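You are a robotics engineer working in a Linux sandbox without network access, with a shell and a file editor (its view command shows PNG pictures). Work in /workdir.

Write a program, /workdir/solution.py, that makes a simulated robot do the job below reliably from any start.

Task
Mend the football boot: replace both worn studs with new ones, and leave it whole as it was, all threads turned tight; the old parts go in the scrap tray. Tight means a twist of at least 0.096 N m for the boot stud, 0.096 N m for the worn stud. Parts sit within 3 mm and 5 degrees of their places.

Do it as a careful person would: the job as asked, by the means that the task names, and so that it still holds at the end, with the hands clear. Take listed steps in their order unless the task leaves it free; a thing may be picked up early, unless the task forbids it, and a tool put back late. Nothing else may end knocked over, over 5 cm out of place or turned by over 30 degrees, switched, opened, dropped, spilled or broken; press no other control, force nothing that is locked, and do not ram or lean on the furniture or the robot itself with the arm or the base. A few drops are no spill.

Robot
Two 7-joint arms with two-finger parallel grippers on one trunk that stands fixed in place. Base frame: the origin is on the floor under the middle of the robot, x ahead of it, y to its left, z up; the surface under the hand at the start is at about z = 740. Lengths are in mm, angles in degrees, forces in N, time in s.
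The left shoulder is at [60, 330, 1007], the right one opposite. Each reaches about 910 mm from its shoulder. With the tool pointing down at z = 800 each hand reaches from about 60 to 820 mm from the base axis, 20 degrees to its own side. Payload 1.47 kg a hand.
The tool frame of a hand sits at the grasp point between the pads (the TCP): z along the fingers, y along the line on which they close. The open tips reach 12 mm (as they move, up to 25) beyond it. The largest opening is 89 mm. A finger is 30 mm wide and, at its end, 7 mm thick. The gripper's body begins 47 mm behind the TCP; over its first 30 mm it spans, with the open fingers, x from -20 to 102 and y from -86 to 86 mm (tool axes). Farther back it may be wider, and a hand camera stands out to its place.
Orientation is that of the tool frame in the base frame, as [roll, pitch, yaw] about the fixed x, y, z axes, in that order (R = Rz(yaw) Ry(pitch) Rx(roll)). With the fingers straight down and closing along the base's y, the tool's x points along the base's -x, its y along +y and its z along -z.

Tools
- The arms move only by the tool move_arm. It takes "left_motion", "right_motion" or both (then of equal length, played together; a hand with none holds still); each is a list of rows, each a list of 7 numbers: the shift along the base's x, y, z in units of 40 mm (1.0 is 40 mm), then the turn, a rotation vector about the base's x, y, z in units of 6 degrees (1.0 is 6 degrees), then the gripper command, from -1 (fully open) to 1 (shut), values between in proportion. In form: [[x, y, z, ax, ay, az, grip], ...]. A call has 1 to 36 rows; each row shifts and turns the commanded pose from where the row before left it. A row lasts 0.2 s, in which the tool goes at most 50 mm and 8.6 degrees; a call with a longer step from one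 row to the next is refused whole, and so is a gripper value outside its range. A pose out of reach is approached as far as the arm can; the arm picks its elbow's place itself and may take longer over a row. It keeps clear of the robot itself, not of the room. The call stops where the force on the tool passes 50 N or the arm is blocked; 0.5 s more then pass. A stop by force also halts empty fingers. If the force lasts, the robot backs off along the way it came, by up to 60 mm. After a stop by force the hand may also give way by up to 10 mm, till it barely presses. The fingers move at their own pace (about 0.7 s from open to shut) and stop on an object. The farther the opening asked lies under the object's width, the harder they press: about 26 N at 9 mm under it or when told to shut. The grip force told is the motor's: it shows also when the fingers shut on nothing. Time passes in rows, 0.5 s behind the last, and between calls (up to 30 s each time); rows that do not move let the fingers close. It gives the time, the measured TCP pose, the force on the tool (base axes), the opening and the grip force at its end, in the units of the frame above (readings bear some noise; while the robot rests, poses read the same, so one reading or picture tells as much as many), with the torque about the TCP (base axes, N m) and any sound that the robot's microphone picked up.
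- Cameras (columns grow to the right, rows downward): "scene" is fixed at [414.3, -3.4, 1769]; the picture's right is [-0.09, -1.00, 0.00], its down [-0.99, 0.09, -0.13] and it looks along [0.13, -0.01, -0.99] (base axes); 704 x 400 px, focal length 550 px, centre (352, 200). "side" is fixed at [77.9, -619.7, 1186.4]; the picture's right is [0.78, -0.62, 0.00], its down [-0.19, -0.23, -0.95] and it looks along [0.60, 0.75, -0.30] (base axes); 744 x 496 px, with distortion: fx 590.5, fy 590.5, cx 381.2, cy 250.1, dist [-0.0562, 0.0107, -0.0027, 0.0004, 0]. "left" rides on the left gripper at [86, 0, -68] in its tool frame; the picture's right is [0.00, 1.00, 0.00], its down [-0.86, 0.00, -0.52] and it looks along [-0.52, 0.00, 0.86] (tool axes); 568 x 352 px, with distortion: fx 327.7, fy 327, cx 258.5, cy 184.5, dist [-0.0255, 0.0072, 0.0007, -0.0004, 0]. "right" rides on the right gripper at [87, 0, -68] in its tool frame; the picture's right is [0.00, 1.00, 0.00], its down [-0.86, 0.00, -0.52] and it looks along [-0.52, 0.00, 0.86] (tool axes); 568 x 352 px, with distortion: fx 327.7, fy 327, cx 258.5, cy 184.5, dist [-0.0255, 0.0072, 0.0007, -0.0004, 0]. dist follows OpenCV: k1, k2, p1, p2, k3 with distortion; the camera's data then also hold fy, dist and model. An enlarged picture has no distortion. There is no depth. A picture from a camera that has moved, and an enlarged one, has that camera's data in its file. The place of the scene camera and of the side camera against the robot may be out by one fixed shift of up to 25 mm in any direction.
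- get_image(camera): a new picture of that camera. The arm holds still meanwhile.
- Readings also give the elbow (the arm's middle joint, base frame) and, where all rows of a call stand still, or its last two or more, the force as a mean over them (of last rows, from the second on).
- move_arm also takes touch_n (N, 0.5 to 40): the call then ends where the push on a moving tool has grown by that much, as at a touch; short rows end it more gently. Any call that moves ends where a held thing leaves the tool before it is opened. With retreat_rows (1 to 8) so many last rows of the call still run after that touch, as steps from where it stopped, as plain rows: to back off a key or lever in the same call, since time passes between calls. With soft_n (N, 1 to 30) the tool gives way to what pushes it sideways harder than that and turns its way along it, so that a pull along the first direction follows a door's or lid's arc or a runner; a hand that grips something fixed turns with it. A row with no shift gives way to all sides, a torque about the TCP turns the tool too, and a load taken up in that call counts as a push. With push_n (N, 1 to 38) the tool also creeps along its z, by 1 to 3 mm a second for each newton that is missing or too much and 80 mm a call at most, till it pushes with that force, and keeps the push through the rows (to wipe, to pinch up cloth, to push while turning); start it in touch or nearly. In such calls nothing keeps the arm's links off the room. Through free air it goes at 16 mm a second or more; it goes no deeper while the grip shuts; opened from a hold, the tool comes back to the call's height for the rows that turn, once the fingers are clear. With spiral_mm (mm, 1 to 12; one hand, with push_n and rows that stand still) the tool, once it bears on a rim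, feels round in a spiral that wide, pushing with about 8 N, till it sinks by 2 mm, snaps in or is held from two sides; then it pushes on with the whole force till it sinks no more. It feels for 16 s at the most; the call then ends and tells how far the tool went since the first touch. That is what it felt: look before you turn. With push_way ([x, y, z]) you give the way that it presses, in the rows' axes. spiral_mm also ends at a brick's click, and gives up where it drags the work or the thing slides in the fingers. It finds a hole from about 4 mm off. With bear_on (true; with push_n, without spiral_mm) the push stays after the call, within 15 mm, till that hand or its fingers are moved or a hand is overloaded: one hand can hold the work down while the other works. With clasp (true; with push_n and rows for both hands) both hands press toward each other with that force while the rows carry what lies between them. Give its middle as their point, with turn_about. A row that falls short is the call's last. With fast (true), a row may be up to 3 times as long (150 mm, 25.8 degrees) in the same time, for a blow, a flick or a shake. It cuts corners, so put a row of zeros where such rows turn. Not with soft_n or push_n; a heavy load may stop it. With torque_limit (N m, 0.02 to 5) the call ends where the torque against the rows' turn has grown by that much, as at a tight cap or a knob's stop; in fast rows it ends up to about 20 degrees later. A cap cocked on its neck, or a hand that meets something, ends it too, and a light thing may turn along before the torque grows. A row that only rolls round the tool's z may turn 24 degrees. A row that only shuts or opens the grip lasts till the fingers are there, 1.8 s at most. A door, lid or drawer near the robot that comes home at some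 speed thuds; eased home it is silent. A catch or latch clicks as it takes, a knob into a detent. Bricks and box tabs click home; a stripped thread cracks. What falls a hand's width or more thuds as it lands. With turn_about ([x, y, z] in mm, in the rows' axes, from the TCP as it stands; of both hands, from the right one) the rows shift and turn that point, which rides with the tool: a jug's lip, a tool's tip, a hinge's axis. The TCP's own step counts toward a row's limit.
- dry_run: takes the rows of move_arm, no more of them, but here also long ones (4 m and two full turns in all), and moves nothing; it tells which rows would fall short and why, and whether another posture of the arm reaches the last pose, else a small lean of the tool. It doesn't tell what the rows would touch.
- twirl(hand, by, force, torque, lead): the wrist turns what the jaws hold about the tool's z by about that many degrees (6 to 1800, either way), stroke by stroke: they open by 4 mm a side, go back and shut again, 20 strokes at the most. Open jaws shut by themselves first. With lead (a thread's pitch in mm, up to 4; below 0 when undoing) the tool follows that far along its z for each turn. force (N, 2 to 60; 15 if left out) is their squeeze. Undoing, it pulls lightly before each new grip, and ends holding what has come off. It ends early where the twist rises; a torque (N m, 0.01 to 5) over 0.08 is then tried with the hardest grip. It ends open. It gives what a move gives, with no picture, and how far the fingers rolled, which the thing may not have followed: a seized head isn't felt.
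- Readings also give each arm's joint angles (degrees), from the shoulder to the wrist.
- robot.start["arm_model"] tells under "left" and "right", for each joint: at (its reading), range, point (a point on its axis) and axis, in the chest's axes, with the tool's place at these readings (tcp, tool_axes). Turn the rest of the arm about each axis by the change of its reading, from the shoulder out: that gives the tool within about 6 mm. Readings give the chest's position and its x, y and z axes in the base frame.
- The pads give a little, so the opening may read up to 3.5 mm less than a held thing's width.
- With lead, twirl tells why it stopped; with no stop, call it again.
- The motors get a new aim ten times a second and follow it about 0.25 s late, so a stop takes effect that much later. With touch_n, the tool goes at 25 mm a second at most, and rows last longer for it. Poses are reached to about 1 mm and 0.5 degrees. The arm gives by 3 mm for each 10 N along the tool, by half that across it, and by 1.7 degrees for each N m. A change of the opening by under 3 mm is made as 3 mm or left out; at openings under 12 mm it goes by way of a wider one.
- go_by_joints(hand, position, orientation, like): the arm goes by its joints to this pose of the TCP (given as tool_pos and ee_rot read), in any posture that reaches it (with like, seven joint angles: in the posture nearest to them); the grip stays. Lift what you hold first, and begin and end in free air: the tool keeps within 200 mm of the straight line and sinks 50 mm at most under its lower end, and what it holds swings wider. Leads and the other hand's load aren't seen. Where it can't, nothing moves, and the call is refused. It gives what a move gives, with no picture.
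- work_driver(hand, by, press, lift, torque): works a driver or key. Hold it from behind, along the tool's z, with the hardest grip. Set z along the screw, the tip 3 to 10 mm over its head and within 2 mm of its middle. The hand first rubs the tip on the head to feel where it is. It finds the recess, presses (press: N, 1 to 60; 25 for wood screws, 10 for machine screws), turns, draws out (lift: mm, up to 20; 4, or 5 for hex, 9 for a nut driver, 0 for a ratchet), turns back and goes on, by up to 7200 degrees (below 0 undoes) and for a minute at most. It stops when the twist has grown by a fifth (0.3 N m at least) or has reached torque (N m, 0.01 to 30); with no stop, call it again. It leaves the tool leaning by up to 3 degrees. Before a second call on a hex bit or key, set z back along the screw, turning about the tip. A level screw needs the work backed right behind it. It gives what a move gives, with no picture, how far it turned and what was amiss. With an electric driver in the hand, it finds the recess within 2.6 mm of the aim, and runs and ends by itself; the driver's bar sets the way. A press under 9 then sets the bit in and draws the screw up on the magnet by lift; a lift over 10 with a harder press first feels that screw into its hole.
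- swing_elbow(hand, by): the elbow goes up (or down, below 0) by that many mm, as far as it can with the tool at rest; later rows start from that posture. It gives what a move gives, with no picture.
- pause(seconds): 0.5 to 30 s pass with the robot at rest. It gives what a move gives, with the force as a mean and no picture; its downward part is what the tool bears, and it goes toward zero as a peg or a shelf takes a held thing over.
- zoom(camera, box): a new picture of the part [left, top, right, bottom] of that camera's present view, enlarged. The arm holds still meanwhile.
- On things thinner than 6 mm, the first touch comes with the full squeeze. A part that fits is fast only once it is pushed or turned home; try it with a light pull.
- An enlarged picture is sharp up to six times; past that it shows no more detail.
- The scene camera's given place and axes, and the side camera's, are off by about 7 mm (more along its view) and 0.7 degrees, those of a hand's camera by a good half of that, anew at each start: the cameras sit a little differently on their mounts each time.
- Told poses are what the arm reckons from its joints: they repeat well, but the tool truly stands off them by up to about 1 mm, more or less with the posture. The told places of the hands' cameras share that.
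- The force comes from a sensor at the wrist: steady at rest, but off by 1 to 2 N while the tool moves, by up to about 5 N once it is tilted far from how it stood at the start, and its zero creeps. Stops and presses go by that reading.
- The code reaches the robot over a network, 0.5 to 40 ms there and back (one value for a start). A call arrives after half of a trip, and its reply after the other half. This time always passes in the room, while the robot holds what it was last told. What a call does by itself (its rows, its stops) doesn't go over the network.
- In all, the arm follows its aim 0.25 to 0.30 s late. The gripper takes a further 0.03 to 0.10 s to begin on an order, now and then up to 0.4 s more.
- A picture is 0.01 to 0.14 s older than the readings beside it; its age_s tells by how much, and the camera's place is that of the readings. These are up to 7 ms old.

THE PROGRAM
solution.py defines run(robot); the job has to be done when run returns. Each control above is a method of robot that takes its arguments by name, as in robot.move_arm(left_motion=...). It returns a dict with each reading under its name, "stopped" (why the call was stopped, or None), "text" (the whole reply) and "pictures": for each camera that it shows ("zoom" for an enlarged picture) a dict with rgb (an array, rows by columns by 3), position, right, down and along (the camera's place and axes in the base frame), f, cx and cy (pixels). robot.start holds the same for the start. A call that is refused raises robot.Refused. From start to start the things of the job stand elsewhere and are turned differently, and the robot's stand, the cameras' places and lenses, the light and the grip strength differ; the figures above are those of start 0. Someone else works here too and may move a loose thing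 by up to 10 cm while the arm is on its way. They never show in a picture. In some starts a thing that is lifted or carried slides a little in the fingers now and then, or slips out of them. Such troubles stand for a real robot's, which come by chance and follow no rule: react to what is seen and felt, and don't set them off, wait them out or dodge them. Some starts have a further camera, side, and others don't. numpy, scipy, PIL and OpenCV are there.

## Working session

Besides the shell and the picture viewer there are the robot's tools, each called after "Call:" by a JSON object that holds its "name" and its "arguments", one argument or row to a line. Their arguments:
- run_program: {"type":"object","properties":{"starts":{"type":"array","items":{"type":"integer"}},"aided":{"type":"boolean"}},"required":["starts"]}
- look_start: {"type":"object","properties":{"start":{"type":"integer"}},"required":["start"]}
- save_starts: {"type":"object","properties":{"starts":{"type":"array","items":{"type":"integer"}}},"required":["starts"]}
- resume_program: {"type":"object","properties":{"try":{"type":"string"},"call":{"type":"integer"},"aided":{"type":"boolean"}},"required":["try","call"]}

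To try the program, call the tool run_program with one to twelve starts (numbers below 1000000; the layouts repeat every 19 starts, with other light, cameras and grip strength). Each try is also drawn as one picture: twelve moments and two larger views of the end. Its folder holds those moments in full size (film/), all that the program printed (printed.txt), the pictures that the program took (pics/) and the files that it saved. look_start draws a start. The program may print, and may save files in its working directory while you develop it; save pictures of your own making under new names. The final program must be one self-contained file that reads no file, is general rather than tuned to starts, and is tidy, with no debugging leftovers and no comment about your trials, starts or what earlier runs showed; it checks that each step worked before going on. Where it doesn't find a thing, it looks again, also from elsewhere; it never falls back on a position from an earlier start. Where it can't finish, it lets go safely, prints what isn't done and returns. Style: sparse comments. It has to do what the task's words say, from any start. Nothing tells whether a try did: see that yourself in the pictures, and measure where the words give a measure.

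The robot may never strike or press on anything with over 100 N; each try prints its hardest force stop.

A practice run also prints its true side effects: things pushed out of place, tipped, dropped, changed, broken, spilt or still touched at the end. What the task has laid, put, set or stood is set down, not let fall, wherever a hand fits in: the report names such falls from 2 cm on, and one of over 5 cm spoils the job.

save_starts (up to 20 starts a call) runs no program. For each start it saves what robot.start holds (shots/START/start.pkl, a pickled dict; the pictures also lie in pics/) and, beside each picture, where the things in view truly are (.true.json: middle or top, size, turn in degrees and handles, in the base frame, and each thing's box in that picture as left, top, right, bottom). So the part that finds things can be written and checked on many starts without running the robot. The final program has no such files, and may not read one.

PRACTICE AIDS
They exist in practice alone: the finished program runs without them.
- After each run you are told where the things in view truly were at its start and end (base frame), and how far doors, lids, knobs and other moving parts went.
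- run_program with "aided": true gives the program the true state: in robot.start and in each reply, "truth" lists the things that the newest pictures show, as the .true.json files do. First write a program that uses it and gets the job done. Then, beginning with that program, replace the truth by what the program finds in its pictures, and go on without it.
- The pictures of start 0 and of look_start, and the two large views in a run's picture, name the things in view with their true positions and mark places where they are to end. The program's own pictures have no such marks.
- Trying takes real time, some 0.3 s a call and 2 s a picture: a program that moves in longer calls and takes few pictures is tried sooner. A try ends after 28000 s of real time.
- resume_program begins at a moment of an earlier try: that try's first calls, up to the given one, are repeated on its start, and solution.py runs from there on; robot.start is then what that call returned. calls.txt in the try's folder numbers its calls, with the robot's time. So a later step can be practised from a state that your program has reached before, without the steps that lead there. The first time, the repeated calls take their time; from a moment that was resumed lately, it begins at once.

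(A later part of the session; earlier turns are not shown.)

Call:
{"name": "run_program", "arguments": {
  "starts": [2,0,15,11]
}}

```text
start 2: the program ran to its end; ended at 801 s after 235 calls; force stops 0; side effects: stud3 is still touched; picture: runs/013_start2/film.png
truly, at the start (base frame, mm): boot stud middle [572.0, -234.0, 764.0], turned 96.0 degrees; boot stud middle [629.0, 98.0, 899.0], turned -90.0 degrees; boot stud middle [577.0, -27.0, 899.0], turned -90.0 degrees; boot stud middle [688.0, -192.0, 749.0], turned 51.0 degrees; boot stud middle [584.0, -83.0, 899.0], turned -90.0 degrees; boot stud middle [640.0, -83.0, 899.0], turned -90.0 degrees; worn stud middle [586.0, 98.0, 896.0], turned -90.0 degrees; worn stud middle [639.0, -27.0, 896.0], turned -90.0 degrees; scrap tray top [634.0, 242.0, 744.0], turned -98.0 degrees; stud block middle [602.0, -231.0, 749.0], turned -84.0 degrees; football boot middle [608.0, 1.0, 816.0], turned -90.0 degrees
truly, at the end (base frame, mm): boot stud middle [639.0, -27.0, 899.0], turned 177.0 degrees; boot stud middle [629.0, 98.0, 899.0], turned -90.0 degrees; boot stud middle [577.0, -27.0, 899.0], turned -90.0 degrees; boot stud middle [780.0, 121.0, 982.0], turned 103.0 degrees; boot stud middle [584.0, -83.0, 899.0], turned -90.0 degrees; boot stud middle [640.0, -83.0, 899.0], turned -90.0 degrees; worn stud middle [620.0, 241.0, 753.0], turned 78.0 degrees; worn stud middle [659.0, 237.0, 753.0], turned -110.0 degrees; scrap tray top [635.0, 242.0, 744.0], turned -98.0 degrees; boot stud leaflet middle [852.0, -51.0, 873.0], turned -98.0 degrees; football boot middle [608.0, 1.0, 816.0], turned -90.0 degrees; scrap tray middle [635.0, 242.0, 752.0], turned -98.0 degrees
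Setback: the stud is no longer where it was
Setback: go_by_joints was refused: it found no way there; nothing moved
Setback: there is no free place on the table
Setback: there is no free place on the table
Setback: there is no free place on the table
Setback: there is no free place on the table
Setback: there is no free place on the table
Setback: there is no free place on the table
Setback: there is no free place on the table
Setback: there is no free place on the table
Setback: there is no free place on the table
Setback: there is no free place on the table
Stopped: there is no free place on the table
Not done: 0 worn studs to scrap, 1 new studs to fit.

start 0: the program ran to its end; ended at 526 s after 142 calls; force stops 0; side effects: stud0 is still touched; picture: runs/013_start0/film.png
truly, at the start (base frame, mm): boot stud middle [647.0, -283.0, 749.0], turned -146.0 degrees; boot stud middle [629.0, 98.0, 899.0], turned -90.0 degrees; boot stud middle [577.0, -27.0, 899.0], turned -90.0 degrees; boot stud middle [638.0, -168.0, 748.0], turned -4.0 degrees; boot stud middle [584.0, -83.0, 899.0], turned -90.0 degrees; boot stud middle [640.0, -83.0, 899.0], turned -90.0 degrees; worn stud middle [586.0, 98.0, 896.0], turned -90.0 degrees; worn stud middle [639.0, -27.0, 896.0], turned -90.0 degrees; scrap tray top [635.0, 245.0, 744.0], turned -120.0 degrees; football boot middle [608.0, 1.0, 816.0], turned -90.0 degrees
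truly, at the end (base frame, mm): boot stud middle [744.0, 53.0, 987.0], turned -128.0 degrees; boot stud middle [629.0, 98.0, 899.0], turned -90.0 degrees; boot stud middle [577.0, -27.0, 899.0], turned -90.0 degrees; boot stud middle [638.0, -168.0, 748.0], turned -4.0 degrees; boot stud middle [584.0, -83.0, 899.0], turned -90.0 degrees; boot stud middle [640.0, -83.0, 899.0], turned -90.0 degrees; worn stud middle [650.0, 235.0, 753.0], turned -162.0 degrees; worn stud middle [621.0, 252.0, 753.0], turned -150.0 degrees; scrap tray top [636.0, 245.0, 744.0], turned -120.0 degrees; boot stud leaflet middle [834.0, -61.0, 873.0], turned -95.0 degrees; football boot middle [608.0, 1.0, 816.0], turned -90.0 degrees; scrap tray middle [636.0, 245.0, 752.0], turned -120.0 degrees; stud block middle [619.0, -227.0, 749.0], turned -94.0 degrees
Setback: go_by_joints was refused: it found no way there; nothing moved
Setback: there is no free place on the table
Setback: there is no free place on the table
Setback: there is no free place on the table
Setback: there is no free place on the table
Setback: there is no free place on the table
Setback: there is no free place on the table
Setback: there is no free place on the table
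Setback: there is no free place on the table
Setback: there is no free place on the table
Setback: there is no free place on the table
Setback: there is no free place on the table
Stopped: there is no free place on the table
Not done: 0 worn studs to scrap, 2 new studs to fit.

start 15: the program ran to its end; ended at 553 s after 145 calls; force stops 0; side effects: stud3 is still touched; picture: runs/013_start15/film.png
truly, at the start (base frame, mm): boot stud middle [539.0, -234.0, 748.0], turned 33.0 degrees; boot stud middle [629.0, 148.0, 899.0], turned -90.0 degrees; boot stud middle [577.0, 23.0, 899.0], turned -90.0 degrees; boot stud middle [676.0, -232.0, 748.0], turned -146.0 degrees; boot stud middle [584.0, -33.0, 899.0], turned -90.0 degrees; boot stud middle [640.0, -33.0, 899.0], turned -90.0 degrees; worn stud middle [586.0, 148.0, 896.0], turned -90.0 degrees; worn stud middle [639.0, 23.0, 896.0], turned -90.0 degrees; scrap tray top [594.0, 291.0, 744.0], turned -70.0 degrees; stud block middle [608.0, -180.0, 749.0], turned -90.0 degrees; football boot middle [608.0, 51.0, 816.0], turned -90.0 degrees
truly, at the end (base frame, mm): boot stud middle [539.0, -234.0, 748.0], turned 33.0 degrees; boot stud middle [629.0, 155.0, 899.0], turned -84.0 degrees; boot stud middle [589.0, 26.0, 899.0], turned -84.0 degrees; boot stud middle [513.0, 103.0, 932.0], turned -91.0 degrees; boot stud middle [601.0, -29.0, 899.0], turned -84.0 degrees; boot stud middle [657.0, -24.0, 899.0], turned -84.0 degrees; worn stud middle [577.0, 280.0, 753.0], turned -41.0 degrees; worn stud middle [618.0, 295.0, 753.0], turned -101.0 degrees; scrap tray top [594.0, 291.0, 744.0], turned -70.0 degrees; football boot middle [617.0, 56.0, 816.0], turned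 -84.0 degrees; scrap tray middle [594.0, 291.0, 752.0], turned -70.0 degrees; boot stud leaflet middle [825.0, 107.0, 873.0], turned -102.0 degrees; stud block middle [608.0, -180.0, 749.0], turned -90.0 degrees
Setback: go_by_joints was refused: it found no way there; nothing moved
Setback: there is no free place on the table
Setback: there is no free place on the table
Setback: there is no free place on the table
Setback: there is no free place on the table
Setback: there is no free place on the table
Setback: there is no free place on the table
Setback: there is no free place on the table
Setback: there is no free place on the table
Setback: there is no free place on the table
Setback: there is no free place on the table
Setback: there is no free place on the table
Stopped: there is no free place on the table
Not done: 0 worn studs to scrap, 2 new studs to fit.

start 11: the program ran to its end; ended at 1212 s after 529 calls; force stops 1, the hardest at 53 N; side effects: none; picture: runs/013_start11/film.png
truly, at the start (base frame, mm): boot stud middle [726.0, -226.0, 749.0], turned 41.0 degrees; boot stud middle [679.0, 48.0, 899.0], turned -90.0 degrees; boot stud middle [627.0, -77.0, 899.0], turned -90.0 degrees; boot stud middle [685.0, -277.0, 764.0], turned 80.0 degrees; boot stud middle [634.0, -133.0, 899.0], turned -90.0 degrees; boot stud middle [690.0, -133.0, 899.0], turned -90.0 degrees; worn stud middle [636.0, 48.0, 896.0], turned -90.0 degrees; worn stud middle [689.0, -77.0, 896.0], turned -90.0 degrees; scrap tray top [688.0, 190.0, 744.0], turned -84.0 degrees; stud block middle [656.0, -272.0, 749.0], turned -100.0 degrees; football boot middle [658.0, -49.0, 816.0], turned -90.0 degrees
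truly, at the end (base frame, mm): boot stud middle [331.0, -243.0, 749.0], turned 71.0 degrees; boot stud middle [679.0, 48.0, 899.0], turned -90.0 degrees; boot stud middle [627.0, -77.0, 899.0], turned -90.0 degrees; boot stud middle [689.0, -77.0, 899.0], turned 167.0 degrees; boot stud middle [634.0, -133.0, 899.0], turned -90.0 degrees; boot stud middle [690.0, -133.0, 899.0], turned -90.0 degrees; worn stud middle [662.0, 217.0, 752.0], turned 47.0 degrees; worn stud middle [710.0, 185.0, 753.0], turned -51.0 degrees; scrap tray top [690.0, 190.0, 744.0], turned -84.0 degrees; stud block middle [656.0, -272.0, 749.0], turned -100.0 degrees; scrap tray middle [690.0, 190.0, 752.0], turned -84.0 degrees; football boot middle [658.0, -49.0, 816.0], turned -90.0 degrees
Setback: go_by_joints was refused: it found no way there; nothing moved
Setback: a stud slipped from the right hand
Setback: go_by_joints was refused: it found no way there; nothing moved
Setback: the right hand did not arrive: stopped in row 13 (right hand): the force on the tool passed its limit at 53 N (the readings are from after the stop); the commanded pose is now the measured one
Setback: neither hand can grasp a new stud
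Setback: the right hand did not arrive: it fell short
Setback: neither hand can grasp a new stud
Setback: neither hand can grasp a new stud
Setback: neither hand can grasp a new stud
Setback: neither hand can grasp a new stud
Setback: neither hand can grasp a new stud
Setback: neither hand can grasp a new stud
Not done: 0 worn studs to scrap, 1 new studs to fit.
```

```bash
cd /workdir && cat > lg.sh <<'E'
#!/bin/sh
# lg.sh run from to [width]  : log lines between call numbers
awk -v a=$2 -v b=$3 '{n=substr($1,2)+0; if(n>=a&&n<=b) print}' runs/$1/log.txt | sed 's/  */ /g; s/stopped in row \([0-9]*\) ([a-z ]*)/STOP\1/; s/the force on the tool changed by as much as was asked.*/touch/; s/\.0\([],]\)/\1/g; s/, /,/g' | cut -c1-${4:-210}
E
chmod +x lg.sh; tail -qn1 runs/013_start*/log.txt; ./lg.sh 013_start2 100 236 | head -190
```

```text
[142 t526] real 553 cpu 70
[529 t1212] real 1529 cpu 269
[145 t552] real 611 cpu 95
[235 t801] real 883 cpu 103
[100 t433] go_by l [660.7,236.2,888.1] e [0.3,-0.9,0.6] g 16.7 F [-0.6,-0.4,0] q [7,31,2,88,-1,61,-161] [-1,0,2,0,-1,0,1] 
[101 t433] > set_down left
[102 t434] move_ l [660.6,236.6,887.8] e [-0.1,0.4,-0.3] g 16.7 F [-0.7,0,0] q [7,31,2,88,-1,61,-161] 
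[103 t435] go_by l [660,236.8,830.5] e [-0.5,-0,0.5] g 16.7 F [-0.5,-0.5,-0.1] q [7,35,2,92,-1,54,-161] [-2,0,2,0,-2,0,1] 
[104 t436] move_ l [660.7,236.5,808] e [0.2,-0.2,0.5] g 16.7 F [-0.1,0,-0.1] q [7,37,2,92,-2,51,-161] 
[105 t436] grip o016_grip (-1.8 0.1 28.7|tilt 178.7 hd 7 x -151) -> (-0.7 -0.1 27.6|tilt 179.6 hd 45 x -149) m 0.66
[106 t437] move_ l [660.3,236,787.4] e [-0.2,-0.5,-0.1] g 16.7 F [-0.3,0.1,-0.2] q [7,39,2,93,-2,48,-160] {'touch_n': 6} 
[107 t440] move_ l [660.6,236.1,776.1] e [0.1,-0.4,6.6] g 16.7 F [0,0,0.3] q [7,40,3,93,-2,47,-160] {'touch_n': 4} STOP8: touch
[108 t440] move_ l [660.5,236.1,775.9] e [-0.1,0,-0.2] g 30.0 F [-0.1,-0.1,-0.1] q [7,40,3,93,-2,47,-160] 
[109 t442] move_ l [660,236,805.6] e [-0.5,-0.1,-0.3] g 30.0 F [-0.4,-0.2,0.5] q [6,37,3,93,-2,50,-160] 
[110 t443] move_ l [659.4,236.4,829.9] e [-0.6,0.3,-0.1] g 30.0 F [-0.3,0.1,0] q [6,35,3,92,-2,53,-160] 
[111 t444] go_by l [448.8,170.1,1100.4] e [-1.2,0.1,0.4] g 30.0 F [-0.4,-0.2,0.2] q [22,-11,0,107,0,84,-158] [0,-1,0,0,0,0,0] 
[113 t445] move_ r [470.3,-290.4,1089.9] e [0.6,0,0] g 29.6 F [-0.4,0,0.5] q [6,-13,-1,110,0,83,-154] 
[114 t447] go_by r [450.2,-171.3,1099.8] e [0.2,-1.3,-0.2] g 29.6 F [-0.5,-0.3,0.8] q [22,-11,0,107,0,84,-158] [0,0,0,0,0,0,0] 
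[116 t447] = survey boot 606 -2 0 tray 640 238 -4 block 599 -231 6 card 970 -270 -1
[117 t450] move_ r [450.2,-171.2,1099.8] e [0,0.1,0] g 29.6 F [-0.3,-0.4,0.4] q [22,-11,0,107,0,84,-158] 
[118 t451] go_by r [470,-290.6,1090.1] e [0,-0.6,0.1] g 29.6 F [-0.6,-0.3,0.5] q [5,-13,0,110,0,82,-154] [0,0,0,0,0,0,0] 
[119 t451] move_ l [448.9,170.4,1100.3] e [0.1,0.3,-0.1] g 30.0 F [-0.1,-0.2,0.3] q [22,-12,0,107,0,84,-158] 
[120 t454] go_by l [571.3,68.2,1055.9] e [0.3,0.2,-0.1] g 30.0 F [-0.3,-0.2,0.3] q [25,20,3,77,-1,84,-152] [-2,0,3,0,-1,0,1] 
[121 t454] search o017_new (630.5 -21.9 897.3|tilt 5.1 hd -167 x 33) m 0.40 near [637,-30,900.4]
[121 t454] search o018_socket (638.7 -28.6 893.1|tilt 0.0 hd 120 x 0) m 0.86 near [637,-30,892.4]
[122 t454] search o019_new (577.8 97.9 897.2|tilt 1.1 hd 16 x 10) m 0.40 near [584.5,95,900.4]
[122 t454] search o020_socket (586.2 95.6 893.3|tilt 0.0 hd -120 x -0) m 0.85 near [584.5,95,892.4]
[122 t454] > next_step
[122 t454] > fetch_new
[122 t454] > find_loose 2
[123 t455] move_ r [470.3,-290,1090.1] e [0.3,0.6,0] g 29.6 F [-0.5,-0.2,0.5] q [6,-13,0,110,0,82,-154] 
[124 t457] go_by r [450.3,-170.9,1099.7] e [0.3,-0.9,-0.3] g 29.6 F [-0.5,0,0.5] q [22,-11,0,107,0,84,-158] [0,0,0,0,0,0,0] 
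[126 t457] search o021_new (568.7 -233.1 762.7|tilt 3.0 hd 147 x 6) m 0.71 near [574.6,-235.3,767]
[127 t457] search o022_new (679.8 -187.9 750.2|tilt 105.7 hd -39 x 141) m 0.65 near [688,-194,749]
[127 t457] plan left (568.2 -232.9 787.6|tilt 168.0 hd -25 x 155) gap 29 cost 2.2 fits True grip (4.6 -0.0 24.5|tilt 171.0 hd 177 x 150) 3.6s
[127 t457] plan right (568.5 -233.0 787.2|tilt 180.0 hd 0 x 155) gap 29 cost 0.8 fits True grip (-0.2 -0.0 24.5|tilt 177.0 hd 9 x 150) 3.1s
[127 t457] plan left (568.2 -232.9 787.6|tilt 168.0 hd -25 x 155) gap 29 cost 2.2 fits True grip (4.6 -0.0 24.5|tilt 171.0 hd 177 x 150) 3.4s
[127 t457] plan right (568.5 -233.0 787.2|tilt 180.0 hd 0 x 155) gap 29 cost 0.8 fits True grip (-0.2 -0.0 24.5|tilt 177.0 hd 9 x 150) 3.9s
[127 t457] plan left None 4.7s
[127 t457] plan right (692.1 -197.8 766.9|tilt 177.0 hd 141 x -39) gap 32 cost 12.4 fits False grip (-14.9 0.0 17.5|tilt 77.3 hd 0 x 180) 4.4s
[127 t457] plan left None 6.6s
[127 t457] plan right (692.1 -197.8 767.5|tilt 174.0 hd 141 x -39) gap 32 cost 4.9 fits True grip (-13.9 0.0 18.9|tilt 80.3 hd 0 x 180) 5.1s
[127 t457] > pick_loose right (568.7 -233.1 762.7|tilt 3.0 hd 147 x 6)
[128 t490] move_ l [571.2,67.9,1055.4] e [-0.1,-0.3,-0.5] g 30.0 F [-0.4,0,0.5] q [25,20,3,77,-1,83,-152] 
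[129 t492] go_by l [470.5,288.7,1089.9] e [0.5,-1.3,-0.1] g 30.0 F [-0.1,-0.2,0.3] q [6,-13,0,110,0,82,-154] [1,0,0,0,0,0,0] 
[129 t492] plan right (568.5 -233.0 787.2|tilt 180.0 hd 0 x 155) gap 29 cost 0.8 fits True grip (-0.2 -0.0 24.5|tilt 177.0 hd 9 x 150) 4.7s
[130 t496] move_ r [450.1,-169.4,1099.7] e [0.1,0.6,-0.3] g 29.6 F [-0.5,-0.1,0.9] q [22,-11,0,107,0,84,-158] 
[131 t497] move_ r [450.1,-169.5,1099.7] e [0,-0.1,0] g 29.6 F [-0.5,-0.1,0.6] q [22,-11,0,107,0,84,-158] 
[132 t499] go_by r [568.5,-233.1,829.9] e [0,-0.1,-0.1] g 29.6 F [-0.3,-0.3,1.1] q [10,19,1,116,0,44,-144] [-1,0,1,0,0,0,0] 
[133 t500] move_ r [568.5,-232.7,822.4] e [0,0.3,0.2] g 29.6 F [-0.7,0,0.5] q [10,20,1,117,0,43,-144] 
[134 t500] search o023_new (572.2 -234.5 757.4|tilt 1.6 hd 164 x 5) m 0.75 near [568.3,-233,767]
[134 t500] plan right (572.1 -234.5 784.1|tilt 180.0 hd 0 x 155) gap 29 cost 1.2 fits True grip (-0.1 0.0 26.7|tilt 178.4 hd -8 x 150) 1.0s
[135 t502] move_ r [568.5,-232.8,822.6] e [0,0.2,0.4] g 29.6 F [-0.7,-0.1,0.5] q [10,20,1,117,0,43,-144] 
[136 t503] move_ r [572.1,-234,805.9] e [0,0.5,-0.2] g 29.6 F [-0.7,-0.2,0.6] q [9,22,1,116,0,41,-144] 
[137 t505] move_ r [571.9,-234.3,783.5] e [-0.2,0.2,-0.6] g 29.6 F [-0.6,-0.3,0.6] q [9,25,1,117,-1,38,-144] {'touch_n': 6} 
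[138 t506] move_ r [571.9,-234.3,783.6] e [-0.2,0.2,-0.5] g 16.7 F [-0.8,-0.4,0.7] q [9,25,1,117,-1,38,-144] 
[139 t507] move_ r [571.8,-234.2,793.1] e [-0.1,0.1,-0.5] g 16.7 F [-0.5,-0.5,0.4] q [9,24,2,117,-1,40,-144] {'touch_n': 14} 
[140 t509] move_ r [572.5,-234.1,817.6] e [0.7,0.2,-0.5] g 16.7 F [-0.4,-0.2,0.3] q [9,21,2,116,-1,43,-144] 
[141 t509] grip o024_grip (-0.4 0.0 26.2|tilt 178.5 hd -1 x 150) -> (-0.9 0.3 27.2|tilt 178.1 hd -99 x 149) m 0.57
[141 t509] > insert right 3
[142 t510] move_ r [572,-234.2,830] e [-0.5,-0.1,0] g 16.7 F [-0.4,0,-0.1] q [9,20,2,116,-1,45,-144] 
[143 t512] go_by r [527.7,-166.9,963.4] e [0.1,0.3,0.5] g 16.7 F [-0.6,-0.4,0.3] q [14,6,6,111,-1,64,-132] [-5,0,6,0,-1,0,0] 
[144 t514] go_by r [637.7,-26.8,956.1] e [0.3,-0.3,-0.3] g 16.7 F [-0.5,-0.4,0.4] q [26,41,3,60,-3,81,-120] [-2,0,3,0,-2,0,1] 
[145 t514] grip o025_grip (-0.9 0.3 27.2|tilt 178.1 hd -99 x 149) -> (-1.5 0.7 27.6|tilt 177.1 hd -77 x 147) m 0.65
[146 t514] search o026_socket (638.5 -26.7 892.2|tilt 0.0 hd 55 x 0) m 0.83 near [637,-30,892.4]
[147 t517] move_ r [637.5,-25,937.3] e [-0.3,0.5,0.6] g 16.7 F [-0.3,-0.1,0.4] q [26,43,3,60,-3,80,-118] 
[148 t520] move_ r [638.8,-25.5,922.8] e [1,-0,2.1] g 17.3 F [0.5,-0.3,0.7] q [26,43,3,62,-3,78,-118] {'touch_n': 3} STOP10: touch
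[149 t525] move_ r [638.6,-25.3,922.5] e [-0.2,0.2,-0.3] g 17.3 F [0.1,-0.4,1] q [26,43,3,62,-3,77,-116] {'push_n': 4,'spiral_mm': 4} STOP2: it sank and bears again,or is held from two sides; the commanded pose
[150 t526] move_ r [638.6,-25.3,922.3] e [0,0,-0.2] g 30.0 F [-0.7,-0.4,0.1] q [26,43,3,62,-3,77,-116] 
[151 t527] move_ r [638.8,-25.4,951.9] e [0.2,-0.1,-0.4] g 30.0 F [-0.4,-0.1,0.7] q [26,43,3,57,-4,82,-117] 
[152 t529] move_ l [470.9,289.2,1089.7] e [0.4,0.5,-0.2] g 30.0 F [-0.7,0.1,0] q [6,-13,0,110,0,82,-154] 
[153 t530] go_by l [450.1,168.9,1100.3] e [0.1,-1.1,0.3] g 30.0 F [-0.2,-0.1,0] q [22,-11,0,107,0,84,-157] [0,0,0,0,0,0,0] 
[155 t531] move_ r [638.5,-25.3,951.3] e [-0.3,0.1,-0.6] g 30.0 F [-0.6,-0.2,0.5] q [26,43,3,58,-4,82,-117] 
[156 t533] go_by r [450.3,-170.7,1099.7] e [0.3,-0.7,-0.3] g 30.0 F [-0.3,-0.1,0.5] q [21,-11,1,107,0,84,-158] [-1,0,1,0,0,0,0] 
[158 t533] = survey boot 606 -2 0 tray 641 238 -4 block 600 -231 6 card 780 -97 -16
[159 t534] move_ r [450.9,-170.8,1099.9] e [0.6,-0.1,0.2] g 30.0 F [-0.6,0.1,0.8] q [21,-11,1,106,0,84,-158] 
[160 t536] go_by r [470.3,-290.1,1089.6] e [0.3,-0.1,-0.4] g 30.0 F [-0.5,-0.4,0.8] q [6,-13,0,110,0,82,-155] [0,0,0,0,0,0,0] 
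[161 t536] move_ l [449.8,168.6,1099.9] e [-0.3,-0.3,-0.4] g 30.0 F [-0.1,0.4,0.5] q [22,-11,0,107,0,84,-157] 
[162 t538] go_by l [570.9,69.5,1057.4] e [-0.1,1.5,1.4] g 30.0 F [-0.4,-0.3,-0.1] q [25,20,3,77,-1,84,-152] [-2,0,3,0,-1,0,1] 
[163 t539] move_ l [570.7,66.8,1054.5] e [-0.3,-1.2,-1.5] g 30.0 F [-0.2,-0.3,0.2] q [25,20,3,77,-1,83,-152] 
[164 t539] search o027_new (638.6 -28.5 897.6|tilt 0.9 hd 128 x -4) m 0.72 near [637,-30,900.4]
[164 t539] search o028_socket (642.8 -31.1 892.6|tilt 0.0 hd -54 x -0) m 0.35 near [637,-30,892.4]
[165 t539] search o029_new (577.7 98.5 897.3|tilt 1.4 hd -130 x 7) m 0.38 near [584.5,95,900.4]
[165 t539] search o030_socket (585.9 96.0 892.9|tilt 0.0 hd -155 x -0) m 0.85 near [584.5,95,892.4]
[165 t539] > next_step
[165 t539] > tighten 3
[166 t542] move_ l [570.5,66.3,1054.2] e [-0.2,-0.5,-0.3] g 30.0 F [-0.2,-0.4,0.5] q [25,20,3,77,-1,83,-152] 
[167 t543] move_ l [571.2,65.9,1054.5] e [0.7,-0.4,0.3] g 30.0 F [-0.3,-0.3,0.2] q [25,20,3,76,-1,83,-152] 
[168 t544] go_by l [638.4,-28.7,959.8] e [-0.2,-0.2,0] g 30.0 F [0,0.1,0] q [32,49,1,45,-1,85,-122] [0,0,1,0,-1,0,0] 
[169 t544] search o031_new (639.7 -27.5 897.3|tilt 2.5 hd -177 x -5) m 0.75 near [637,-30,900.4]
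[169 t544] search o032_socket (641.4 -23.7 892.7|tilt 0.0 hd -56 x 0) m 0.29 near [637,-30,892.4]
[170 t545] move_ l [638.4,-28.7,959.8] e [-0.2,-0.2,0] g 30.0 F [-0.1,-0.2,-0.1] q [32,49,1,46,-1,85,-122] 
[171 t546] move_ l [639.7,-27.1,946.2] e [0,0.4,-0.3] g 30.0 F [-0.4,-0.1,0.3] q [31,49,1,48,-1,83,-123] 
[172 t548] move_ l [639.5,-27.1,924.6] e [-0.2,0.4,0.1] g 30.0 F [-0.7,0.1,0] q [31,48,1,53,-1,79,-123] {'touch_n': 6} 
[173 t617] twirl l [638.9,-27.4,920.3] e [-0.8,0.1,-4.2] g 26.0 F [-0.4,0,0.2] q [21,50,22,54,-17,79,-117] {'by': 1080,'lead': 0.8,'torque': 0.2} fingers rolled: 1080.0 / strokes: 7
[174 t618] move_ l [639.3,-28.1,922.1] e [-0.4,-0.6,-0] g 26.0 F [-0.3,-0.1,0.3] q [21,50,22,53,-17,79,-117] 
[175 t692] twirl l [639.1,-27.7,918.8] e [-0.6,-0.2,-3.3] g 26.4 F [0.1,-0.2,0.3] q [32,48,0,54,0,77,25] {'by': 1080,'lead': 0.8,'torque': 0.2} the twist at the wrist rose to the torque asked for fingers rolled
[176 t693] move_ l [639.1,-27.7,918.8] e [0,0,0] g 32.5 F [0.1,-0.4,0.4] q [32,48,0,54,0,77,25] 
[177 t695] move_ l [638.9,-27.6,953.2] e [-0.1,0,-0.6] g 32.5 F [-0.5,-0.1,0.6] q [32,49,0,48,0,84,25] 
[178 t695] search o033_new (639.9 -28.0 894.6|tilt 1.1 hd 10 x 27) m 0.79 near [637,-30,900.4]
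[178 t695] search o034_socket (638.7 -27.9 892.4|tilt 0.0 hd -173 x 0) m 0.45 near [637,-30,892.4]
[179 t696] move_ l [638.9,-27.5,953.6] e [0,0.1,0.4] g 32.5 F [-0.4,-0.3,0.5] q [32,49,0,48,0,84,25] 
[180 t700] go_by l [449.4,170.3,1099.5] e [-0.6,0.3,-0.5] g 32.5 F [-0.6,0.1,0.6] q [22,-11,0,107,0,84,-158] [0,0,0,0,0,0,0] 
[182 t701] move_ r [469.9,-289.7,1089.7] e [-0.4,0.4,0.1] g 30.0 F [-0.1,-0.4,0.6] q [6,-13,0,110,0,83,-155] 
[183 t703] go_by r [450,-170.8,1099.8] e [0,-0.8,-0.2] g 30.0 F [-0.5,-0.5,0.7] q [22,-11,0,107,0,84,-158] [0,0,0,0,0,0,0] 
[185 t703] = survey boot 605 -2 0 tray 640 238 -4 block 599 -231 6 card 970 -272 0
[186 t705] move_ r [450,-170.8,1099.8] e [0,0,0] g 30.0 F [-0.4,-0.4,0.5] q [22,-11,0,107,0,84,-158] 
[187 t706] go_by r [469.3,-290.5,1090.4] e [-0.7,-0.5,0.4] g 30.0 F [-0.2,-0.6,0.8] q [6,-13,0,110,0,83,-155] [0,0,0,0,0,0,0] 
[188 t707] move_ l [449.2,170.6,1099.5] e [-0.2,0.3,0] g 32.5 F [-0.2,-0.3,0.4] q [22,-11,0,107,0,84,-157] 
[189 t709] go_by l [569.9,68.9,1056.1] e [-0.1,0.9,0.1] g 32.5 F [-0.4,-0.3,0] q [25,20,3,77,-1,83,-152] [-2,0,3,0,-1,0,1] 
[190 t709] search o035_new (578.2 99.0 897.3|tilt 0.7 hd -55 x 10) m 0.38 near [583.5,95,900.4]
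[190 t709] search o036_socket (586.8 96.5 893.1|tilt 0.0 hd -154 x -0) m 0.84 near [583.5,95,892.4]
[190 t709] > next_step
[190 t709] > fetch_new
[190 t709] > find_loose 1
[191 t711] move_ r [469.4,-290.3,1089.6] e [0.1,0.2,-0.8] g 30.0 F [-0.3,-0.5,0.6] q [6,-13,0,110,0,83,-155] 
[192 t712] go_by r [450,-171.3,1099] e [0,-1.3,-1] g 30.0 F [-0.3,-0.5,0.9] q [22,-11,1,107,0,84,-158] [-1,0,1,0,0,0,0] 
[193 t714] move_ r [450.2,-169.7,1100.8] e [0.2,0.3,0.8] g 30.0 F [-0.3,-0.2,0.7] q [22,-11,1,106,0,84,-158] 
[195 t714] search o037_new (679.7 -188.3 750.2|tilt 106.4 hd -38 x 141) m 0.66 near [686,-194,749]
[195 t714] plan left None 4.7s
[195 t714] plan right (693.0 -198.8 768.1|tilt 171.0 hd 142 x -38) gap 32 cost 5.5 fits True grip (-14.0 -0.0 20.3|tilt 82.6 hd 0 x -179) 3.7s
[195 t714] > pick_loose right (679.7 -188.3 750.2|tilt 106.4 hd -38 x 141)
[196 t725] move_ l [569.8,69,1056.1] e [-0.1,0.1,0] g 32.5 F [0,0,0.3] q [25,20,3,77,-1,83,-152] 
[197 t727] go_by l [470.3,288.2,1090.1] e [0.3,-1.8,0.1] g 32.5 F [0.1,0,0.2] q [6,-13,0,110,0,83,-154] [0,0,0,0,0,0,0] 
[198 t729] move_ l [470,291.4,1090] e [0,1.4,0] g 32.5 F [0.2,0.2,0.6] q [6,-13,0,110,0,83,-154] 
[198 t729] plan right (693.0 -198.8 768.1|tilt 171.0 hd 142 x -38) gap 32 cost 5.5 fits True grip (-14.0 -0.0 20.3|tilt 82.6 hd 0 x -179) 3.7s
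[199 t733] move_ r [449.8,-168.7,1101.3] e [-0.2,1.3,1.3] g 30.0 F [-0.5,-0.3,0.6] q [22,-11,1,106,0,84,-158] 
[200 t738] go_by r [700.8,-205.4,829.8] e [0.1,-0.6,-0.2] g 30.0 F [-0.5,-0.6,0.5] q [9,50,-1,64,8,72,44] [1,0,-1,0,1,0,0] 
[201 t739] move_ r [697.3,-201.9,802.9] e [-0,0.3,0.2] g 30.0 F [-0.5,0,0.8] q [10,51,-1,67,8,68,44] 
[202 t739] search o038_new (659.1 -206.4 748.7|tilt 88.2 hd 68 x 27) m 0.35 near [682.6,-190.6,749]
[202 t739] ! SETBACK in pick_loose the stud is no longer where it was
[202 t739] ! SETBACK in fetch_new the stud is no longer where it was
[202 t739] ! SETBACK in next_step the stud is no longer where it was
[203 t740] move_ l [469.8,292.7,1090.1] e [-0.2,1.3,0.1] g 32.5 F [-0.4,0.2,0.5] q [6,-13,0,110,0,83,-154] 
[204 t742] go_by l [449.9,170.9,1099.5] e [-0.1,0.9,-0.5] g 32.5 F [0.1,0.2,0.6] q [22,-11,0,107,0,84,-158] [0,0,0,0,0,0,0] 
[206 t744] move_ r [700.6,-205.1,829.5] e [-0,-0.5,-0.5] g 30.0 F [-0.8,-0.2,0.6] q [10,50,-1,64,8,72,44] 
[207 t748] go_by r [450.1,-170.3,1100.1] e [0.1,-0.3,0.1] g 30.0 F [-0.3,-0.5,0.5] q [22,-11,0,107,0,84,-158] [0,0,0,0,0,0,0] 
[209 t748] = survey boot 606 -2 0 tray 640 238 -4 block 600 -231 6 card 938 -253 -4
[210 t750] move_ r [450.2,-170.2,1100] e [0.1,0.1,-0.1] g 30.0 F [-0.5,-0.3,0.6] q [22,-11,0,107,0,84,-158] 
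[211 t752] go_by r [470.2,-288.9,1090.1] e [0.2,1.1,0.1] g 30.0 F [-0.3,-0.3,0.7] q [6,-13,0,110,0,83,-154] [0,0,0,0,0,0,0] 
[212 t754] move_ l [450.3,170.9,1099.6] e [0.4,0,0.1] g 32.5 F [-0.2,0.2,0.3] q [22,-11,0,107,0,84,-158] 
[213 t755] go_by l [571.1,67.8,1056.6] e [0.1,-0.2,0.6] g 32.5 F [0.1,-0.3,0.2] q [25,20,3,76,-1,84,-152] [-2,0,3,-1,-1,1,1] 
[214 t755] search o039_new (578.3 98.4 897.3|tilt 0.6 hd 113 x 16) m 0.39 near [584.5,95,900.4]
[214 t755] search o040_socket (586.7 96.6 893.1|tilt 0.0 hd -174 x 0) m 0.84 near [584.5,95,892.4]
[214 t755] > next_step
[214 t755] > fetch_new
[214 t755] > find_loose 1
[215 t757] move_ r [470.3,-289,1090.1] e [0.1,-0.1,0] g 30.0 F [-0.4,-0.6,0.8] q [6,-13,0,110,0,83,-154] 
[216 t759] go_by r [450.3,-170.1,1100.3] e [0.3,-0.1,0.3] g 30.0 F [-0.2,-0.6,0.6] q [22,-11,0,106,0,84,-158] [0,0,0,0,0,0,0] 
[218 t759] search o041_new (703.9 -283.6 750.2|tilt 106.0 hd -29 x 151) m 0.65 near [708,-290,749]
[218 t759] plan left None 5.3s
[218 t759] plan right (718.8 -291.7 768.1|tilt 171.0 hd 151 x -29) gap 32 cost 5.2 fits True grip (-14.0 0.0 20.4|tilt 83.0 hd 0 x -179) 4.1s
[218 t759] > pick_loose right (703.9 -283.6 750.2|tilt 106.0 hd -29 x 151)
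[219 t770] move_ l [571,68.1,1056.9] e [-0.1,0.3,0.3] g 32.5 F [0,-0.1,-0.2] q [25,20,3,76,-1,84,-152] 
[220 t772] go_by l [469.5,290.2,1090] e [-0.5,0.2,0] g 32.5 F [-0.1,-0.1,0.4] q [6,-13,-1,110,0,82,-154] [1,0,-1,0,0,0,0] 
[220 t772] plan right (718.8 -291.7 768.1|tilt 171.0 hd 151 x -29) gap 32 cost 5.2 fits True grip (-14.0 0.0 20.4|tilt 83.0 hd 0 x -179) 4.2s
[221 t777] move_ r [450,-169.5,1100.3] e [0,0.5,0.3] g 30.0 F [-0.4,-0.3,0.6] q [22,-11,0,106,0,84,-158] 
[222 t778] move_ r [450,-169.4,1100.2] e [0,0.1,-0.1] g 30.0 F [-0.4,-0.4,0.8] q [22,-11,0,106,0,84,-158] 
[223 t783] go_by r [727,-296.6,829.5] e [-0.4,-0.1,-0.5] g 30.0 F [-0.1,-0.4,0.3] q [2,58,-1,50,5,80,29] [0,0,-1,0,1,0,0] 
[224 t784] move_ r [723.8,-294.5,803.2] e [0.2,-0.1,0.5] g 30.0 F [-0.4,-0.1,0.5] q [2,58,-1,54,5,76,28] 
[225 t784] search o042_new (708.4 -285.8 749.4|tilt 105.4 hd -29 x 153) m 0.76 near [707.2,-285.4,749]
[225 t784] plan right (722.3 -293.6 767.5|tilt 174.0 hd 151 x -29) gap 32 cost 4.2 fits True grip (-13.9 -0.0 19.7|tilt 80.6 hd -0 x 176) 3.5s
[226 t788] move_ r [723.6,-294.5,802.9] e [0,-0.1,0.2] g 30.0 F [-0.3,-0.2,0.6] q [2,58,-1,54,5,75,28] 
[227 t790] move_ r [724,-294.6,790.4] e [-0.3,0.2,1] g 30.0 F [-0.3,-0.2,0.5] q [3,55,-2,62,5,68,30] 
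[228 t791] move_ r [722.4,-293.8,768.5] e [0.1,-0.2,1] g 30.0 F [-0.3,-0.2,0.6] q [3,57,-2,63,5,65,30] {'touch_n': 6} 
[229 t792] move_ r [722.3,-293.8,768.3] e [0,-0.2,0.8] g 19.6 F [-0.2,-0.3,0.6] q [3,57,-2,63,5,65,30] 
[230 t794] move_ r [722.6,-293.7,778.7] e [0.3,0.1,0.4] g 19.6 F [-0.1,-0.2,0.6] q [3,56,-2,63,5,66,30] {'touch_n': 14} 
[231 t795] move_ r [724.4,-295,803.9] e [-0.5,-0.1,0.3] g 19.6 F [-0.6,-0.4,0.6] q [3,55,-2,61,4,70,30] 
[232 t795] grip o043_grip (-14.0 -0.0 20.4|tilt 80.5 hd 0 x 177) -> (-14.7 -0.1 20.9|tilt 78.7 hd 1 x 178) m 0.77
[232 t795] > insert right 0
[233 t799] move_ r [737.9,-303.6,976.5] e [0,-0,0.4] g 19.6 F [-0.4,-0.1,0.6] q [2,50,-2,42,4,89,30] 
[234 t801] go_by r [771.6,107.6,998.3] e [0.3,0.3,0.1] g 19.6 F [-0.5,-0.5,0.6] q [32,47,0,72,19,4,16] [0,0,0,0,-1,0,0] 
[235 t801] REFUSED go_by_joints {'hand': 'right','position': [477.8142876176387,94.04755824526099,976],'like': [67.8205882706832,53.00753654579276,0,100.55587798409545,65.42967440973788,-88.12403384538986,-26.6
[235 t801] ! SETBACK in insert go_by_joints was refused: it found no way there; nothing moved
[235 t801] ! SETBACK in fetch_new go_by_joints was refused: it found no way there; nothing moved
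[235 t801] ! SETBACK in next_step go_by_joints was refused: it found no way there; nothing moved
[235 t801] > put_on_table right
[235 t801] ! SETBACK in put_on_table there is no free place on the table
[235 t801] > put_on_table right
[235 t801] ! SETBACK in put_on_table there is no free place on the table
[235 t801] > put_on_table right
[235 t801] ! SETBACK in put_on_table there is no free place on the table
[235 t801] > put_on_table right
[235 t801] ! SETBACK in put_on_table there is no free place on the table
[235 t801] > put_on_table right
[235 t801] ! SETBACK in put_on_table there is no free place on the table
[235 t801] > put_on_table right
[235 t801] ! SETBACK in put_on_table there is no free place on the table
[235 t801] > put_on_table right
[235 t801] ! SETBACK in put_on_table there is no free place on the table
[235 t801] > put_on_table right
[235 t801] ! SETBACK in put_on_table there is no free place on the table
[235 t801] > put_on_table right
[235 t801] ! SETBACK in put_on_table there is no free place on the table
```

```bash
cd /workdir && ./lg.sh 013_start15 118 146 | grep -v 'put_on_table' | tail -32; grep '= survey' runs/013_start15/log.txt; echo; ./lg.sh 013_start11 0 600 170 | grep -E '> |SETBACK in next|REFUSED|grip o|survey' | sed -n '14,75p'
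```

```text
[124 t484] plan right (679.9 -232.8 766.5|tilt 180.0 hd 0 x 123) gap 32 cost 10.5 fits False grip (4.0 -0.0 18.1|tilt 91.2 hd 180 x -166) 9.2s
[124 t484] plan left (678.7 -231.0 770.1|tilt 144.0 hd -57 x -57) gap 32 cost 14.7 fits False grip (-14.3 0.0 16.5|tilt 55.2 hd -0 x 179) 2.8s
[124 t484] plan right (684.7 -240.4 766.5|tilt 180.0 hd 0 x -57) gap 32 cost 3.3 fits True grip (-13.0 0.0 18.1|tilt 91.2 hd -0 x 14) 4.8s
[124 t484] > pick_loose right (677.7 -229.4 748.4|tilt 88.8 hd -57 x -71)
[125 t517] go_by l [468.4,290,1090.3] e [-1.6,0,0.3] g 30.0 F [-0.1,0,-0.6] q [6,-13,0,111,0,82,-154] [1,0,0,1,0,0,0] 
[126 t518] move_ l [471.2,289.9,1089.9] e [1.2,-0.1,-0.1] g 30.0 F [0.3,-0.3,-0.3] q [6,-12,-1,110,0,83,-154] 
[126 t518] plan right (684.7 -240.4 766.5|tilt 180.0 hd 0 x -57) gap 32 cost 3.3 fits True grip (-13.0 0.0 18.1|tilt 91.2 hd -0 x 14) 5.3s
[127 t524] move_ r [449.8,-169.4,1099.5] e [-0.2,0.6,-0.5] g 29.5 F [-0.3,-0.2,0.4] q [22,-11,0,106,0,84,-157] 
[128 t525] move_ r [449.9,-169.5,1099.5] e [0.1,-0.1,0] g 29.5 F [-0.3,-0.4,0.4] q [22,-11,0,106,0,84,-157] 
[129 t530] go_by r [685.3,-240.3,829.6] e [0.6,0.1,-0.4] g 29.5 F [-0.2,-0.2,0.4] q [9,40,-1,84,1,57,65] [0,0,-1,0,1,0,0] 
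[130 t531] move_ r [685.2,-240.4,802] e [0.5,-0,0.5] g 29.5 F [-0.1,-0.4,0.7] q [9,42,-1,85,1,54,65] 
[131 t531] search o024_new (672.6 -225.1 748.2|tilt 90.9 hd -57 x 84) m 0.80 near [680.1,-233.2,749]
[131 t531] plan right (679.7 -236.0 766.2|tilt 180.0 hd 0 x -57) gap 32 cost 2.3 fits True grip (-13.0 -0.0 17.9|tilt 89.1 hd 0 x -140) 3.3s
[132 t536] move_ r [684.8,-240.4,801.7] e [0.1,-0,0.2] g 29.5 F [0,-0.4,0.4] q [9,42,-1,85,1,54,65] 
[133 t537] move_ r [679.9,-235.4,788.1] e [0.2,0.6,-0.1] g 29.5 F [-0.2,-0.4,0.6] q [9,42,-1,86,1,51,65] 
[134 t539] move_ r [679.4,-235.3,766] e [-0.3,0.7,-0.2] g 29.5 F [-0.1,-0.5,0.5] q [9,44,-1,87,1,49,65] {'touch_n': 6} 
[135 t540] move_ r [679.4,-235.3,766] e [-0.3,0.7,-0.2] g 19.5 F [-0.2,-0.4,0.5] q [9,44,-1,87,1,49,65] 
[136 t541] move_ r [679.3,-235.6,775.8] e [-0.1,-0.3,-0.2] g 19.5 F [-0.1,-0.4,0.2] q [9,43,-1,87,1,50,65] {'touch_n': 14} 
[137 t542] move_ r [678.7,-235.9,800.9] e [-0.6,-0.3,0.1] g 19.5 F [-0.1,-0.3,0.2] q [9,41,-1,86,1,53,65] 
[138 t542] grip o025_grip (-12.3 -0.0 17.8|tilt 89.2 hd 0 x -137) -> (-12.4 0.0 18.2|tilt 88.3 hd 0 x -152) m 0.78
[138 t542] > insert right 0
[139 t546] move_ r [679,-235.6,975.7] e [-0.1,0.4,-0.3] g 19.5 F [-0.1,-0.3,0.5] q [10,32,-1,72,1,77,65] 
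[140 t548] go_by r [697.7,45.1,965.9] e [-0.3,0.3,-0] g 19.5 F [0,-0.5,0.3] q [31,30,0,98,5,5,37] [0,0,0,0,-1,0,1] 
[141 t551] go_by r [496.7,95.7,976.6] e [-0.3,-0,0.6] g 17.2 F [-0.3,-0.7,0.3] q [118,97,-86,137,8,-48,92] [63,59,-86,10,-19,30,98] 
[142 t552] move_ r [497.1,95.7,941.1] e [0.1,-0,0.1] g 17.2 F [0,-0.7,0.5] q [119,102,-81,136,14,-47,92] 
[143 t552] grip o026_grip (-12.4 0.0 18.2|tilt 88.3 hd 0 x -152) -> (-15.6 -0.1 20.1|tilt 107.3 hd 1 x -18) m 0.52
[144 t552] search o027_socket (584.1 152.4 892.4|tilt 0.0 hd 163 x 0) m 0.70 near [587.5,146,892.4]
[145 t552] REFUSED go_by_joints {'hand': 'right','position': [509.41389557063667,92.65437209765287,950.0785953784703],'like': [47.072931483255104,25.596291337958036,0,135.05509034976888,9.759875015037238,-53.57
[145 t552] ! SETBACK in insert go_by_joints was refused: it found no way there; nothing moved
[145 t552] ! SETBACK in fetch_new go_by_joints was refused: it found no way there; nothing moved
[145 t552] ! SETBACK in next_step go_by_joints was refused: it found no way there; nothing moved
[145 t552] real 611 cpu 95
[5 t3] = survey boot 611 47 -1 tray 597 287 20 block 616 -185 -0 card 1051 171 0
[21 t36] = survey boot 609 49 0 tray 597 287 20 block 612 -182 -0 card 1048 267 1
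[32 t45] = survey boot 609 49 0 tray 598 287 20 block 612 -182 -0 card 1049 267 2
[71 t272] = survey boot 609 49 0 tray 598 287 20 block 612 -183 -0 card 1048 263 4
[112 t474] = survey boot 609 49 0 tray 598 287 20 block 612 -182 -0 card 1048 263 3

[78 t256] > unscrew 3
[95 t451] grip o015_grip (-0.4 -0.1 27.0|tilt 179.1 hd 109 x 150) -> (-3.0 -0.1 29.5|tilt 177.6 hd 7 x 151) m 0.62
[95 t451] > scrap right
[95 t451] > put_on_table right
[95 t451] > set_down right
[100 t457] grip o016_grip (-3.0 -0.1 29.5|tilt 177.6 hd 7 x 151) -> (-1.7 -0.4 31.0|tilt 177.8 hd 54 x 152) m 0.70
[110 t468] = survey boot 657 -52 0 tray 690 186 8 block 657 -275 170 card 739 53 -3
[116 t474] > next_step
[116 t474] > fetch_worn
[116 t474] > find_loose 1
[119 t477] > pick_loose left (448.1 -57.0 744.9|tilt 0.4 hd 115 x 38)
[130 t489] grip o023_grip (-0.2 0.0 24.2|tilt 179.8 hd -6 x 150) -> (-1.1 0.2 25.0|tilt 178.1 hd -72 x 149) m 0.73
[130 t489] > scrap left
[130 t489] > put_on_table left
[130 t489] > set_down left
[134 t494] grip o024_grip (-1.1 0.2 25.0|tilt 178.1 hd -72 x 149) -> (-1.3 0.3 25.4|tilt 177.8 hd -81 x 149) m 0.71
[145 t506] = survey boot 656 -53 0 tray 689 184 5 block 650 -259 10 card 965 18 0
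[151 t513] > next_step
[151 t513] > fetch_worn
[151 t513] > find_loose 1
[155 t517] > pick_loose left (449.6 60.9 745.0|tilt 0.9 hd 170 x 40)
[167 t531] grip o031_grip (0.4 0.0 24.5|tilt 179.5 hd -50 x 150) -> (-0.7 0.1 25.6|tilt 178.9 hd -22 x 149) m 0.71
[167 t531] > scrap left
[171 t535] > set_down left
[175 t538] grip o032_grip (-0.7 0.1 25.6|tilt 178.9 hd -22 x 149) -> (-0.6 0.1 25.4|tilt 178.5 hd -10 x 149) m 0.69
[186 t551] = survey boot 656 -52 0 tray 690 185 5 block 656 -275 170 card 738 53 -3
[192 t557] > next_step
[192 t557] > fetch_new
[192 t557] > find_loose 2
[204 t567] > pick_loose right (728.1 -235.7 750.7|tilt 104.4 hd 106 x -75)
[218 t602] grip o044_grip (8.1 0.0 16.7|tilt 67.6 hd -180 x 0) -> (8.3 0.2 17.0|tilt 67.1 hd -180 x 1) m 0.83
[218 t602] > insert right 3
[218 t602] > put_on_table right
[218 t602] > set_down right
[222 t611] grip o045_grip (8.3 0.2 17.0|tilt 67.1 hd -180 x 1) -> (7.8 0.1 17.5|tilt 66.7 hd -180 x 1) m 0.79
[233 t623] = survey boot 657 -52 0 tray 690 185 5 block 651 -261 5 card 969 19 0
[239 t630] > next_step
[239 t630] > fetch_new
[239 t630] > find_loose 2
[245 t633] > pick_loose right (451.9 -61.1 750.3|tilt 105.0 hd -95 x 82)
[259 t684] grip o054_grip (-14.0 -0.0 18.8|tilt 80.1 hd 0 x -177) -> (-13.7 -0.2 18.5|tilt 78.8 hd 1 x -176) m 0.79
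[259 t684] > insert right 0
[261 t687] REFUSED go_by_joints {'hand': 'right','position': [505.7921696448445,4.526679500540581,876.8630158584622],'like': [45.890462382430314,19.07996047393746,0,143.1
[261 t687] ! SETBACK in next_step go_by_joints was refused: it found no way there; nothing moved
[261 t687] > put_on_table right
[261 t687] > set_down right
[270 t699] = survey boot 656 -52 0 tray 689 185 5 block 656 -275 170 card 965 19 0
[276 t706] > next_step
[276 t706] > fetch_new
[276 t706] > find_loose 2
[282 t710] > pick_loose right (448.5 -130.6 749.8|tilt 100.4 hd -136 x 37)
[296 t772] grip o063_grip (-13.8 0.0 19.2|tilt 81.3 hd -0 x -179) -> (-13.6 0.3 18.9|tilt 79.4 hd -1 x 175) m 0.75
[296 t772] > insert right 0
[298 t774] REFUSED go_by_joints {'hand': 'right','position': [590.6772901291093,32.031489324410494,938.5276384591018],'like': [44.60800033093753,21.24712215400612,0,122.5
[298 t774] ! SETBACK in next_step go_by_joints was refused: it found no way there; nothing moved
[298 t774] > put_on_table right
[298 t774] > set_down right
[307 t789] = survey boot 657 -52 0 tray 691 185 5 block 655 -274 170 card 969 21 0
[313 t795] > next_step
[313 t795] > fetch_new
[313 t795] > find_loose 2
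[328 t809] ! SETBACK in next_step neither hand can grasp a new stud
```

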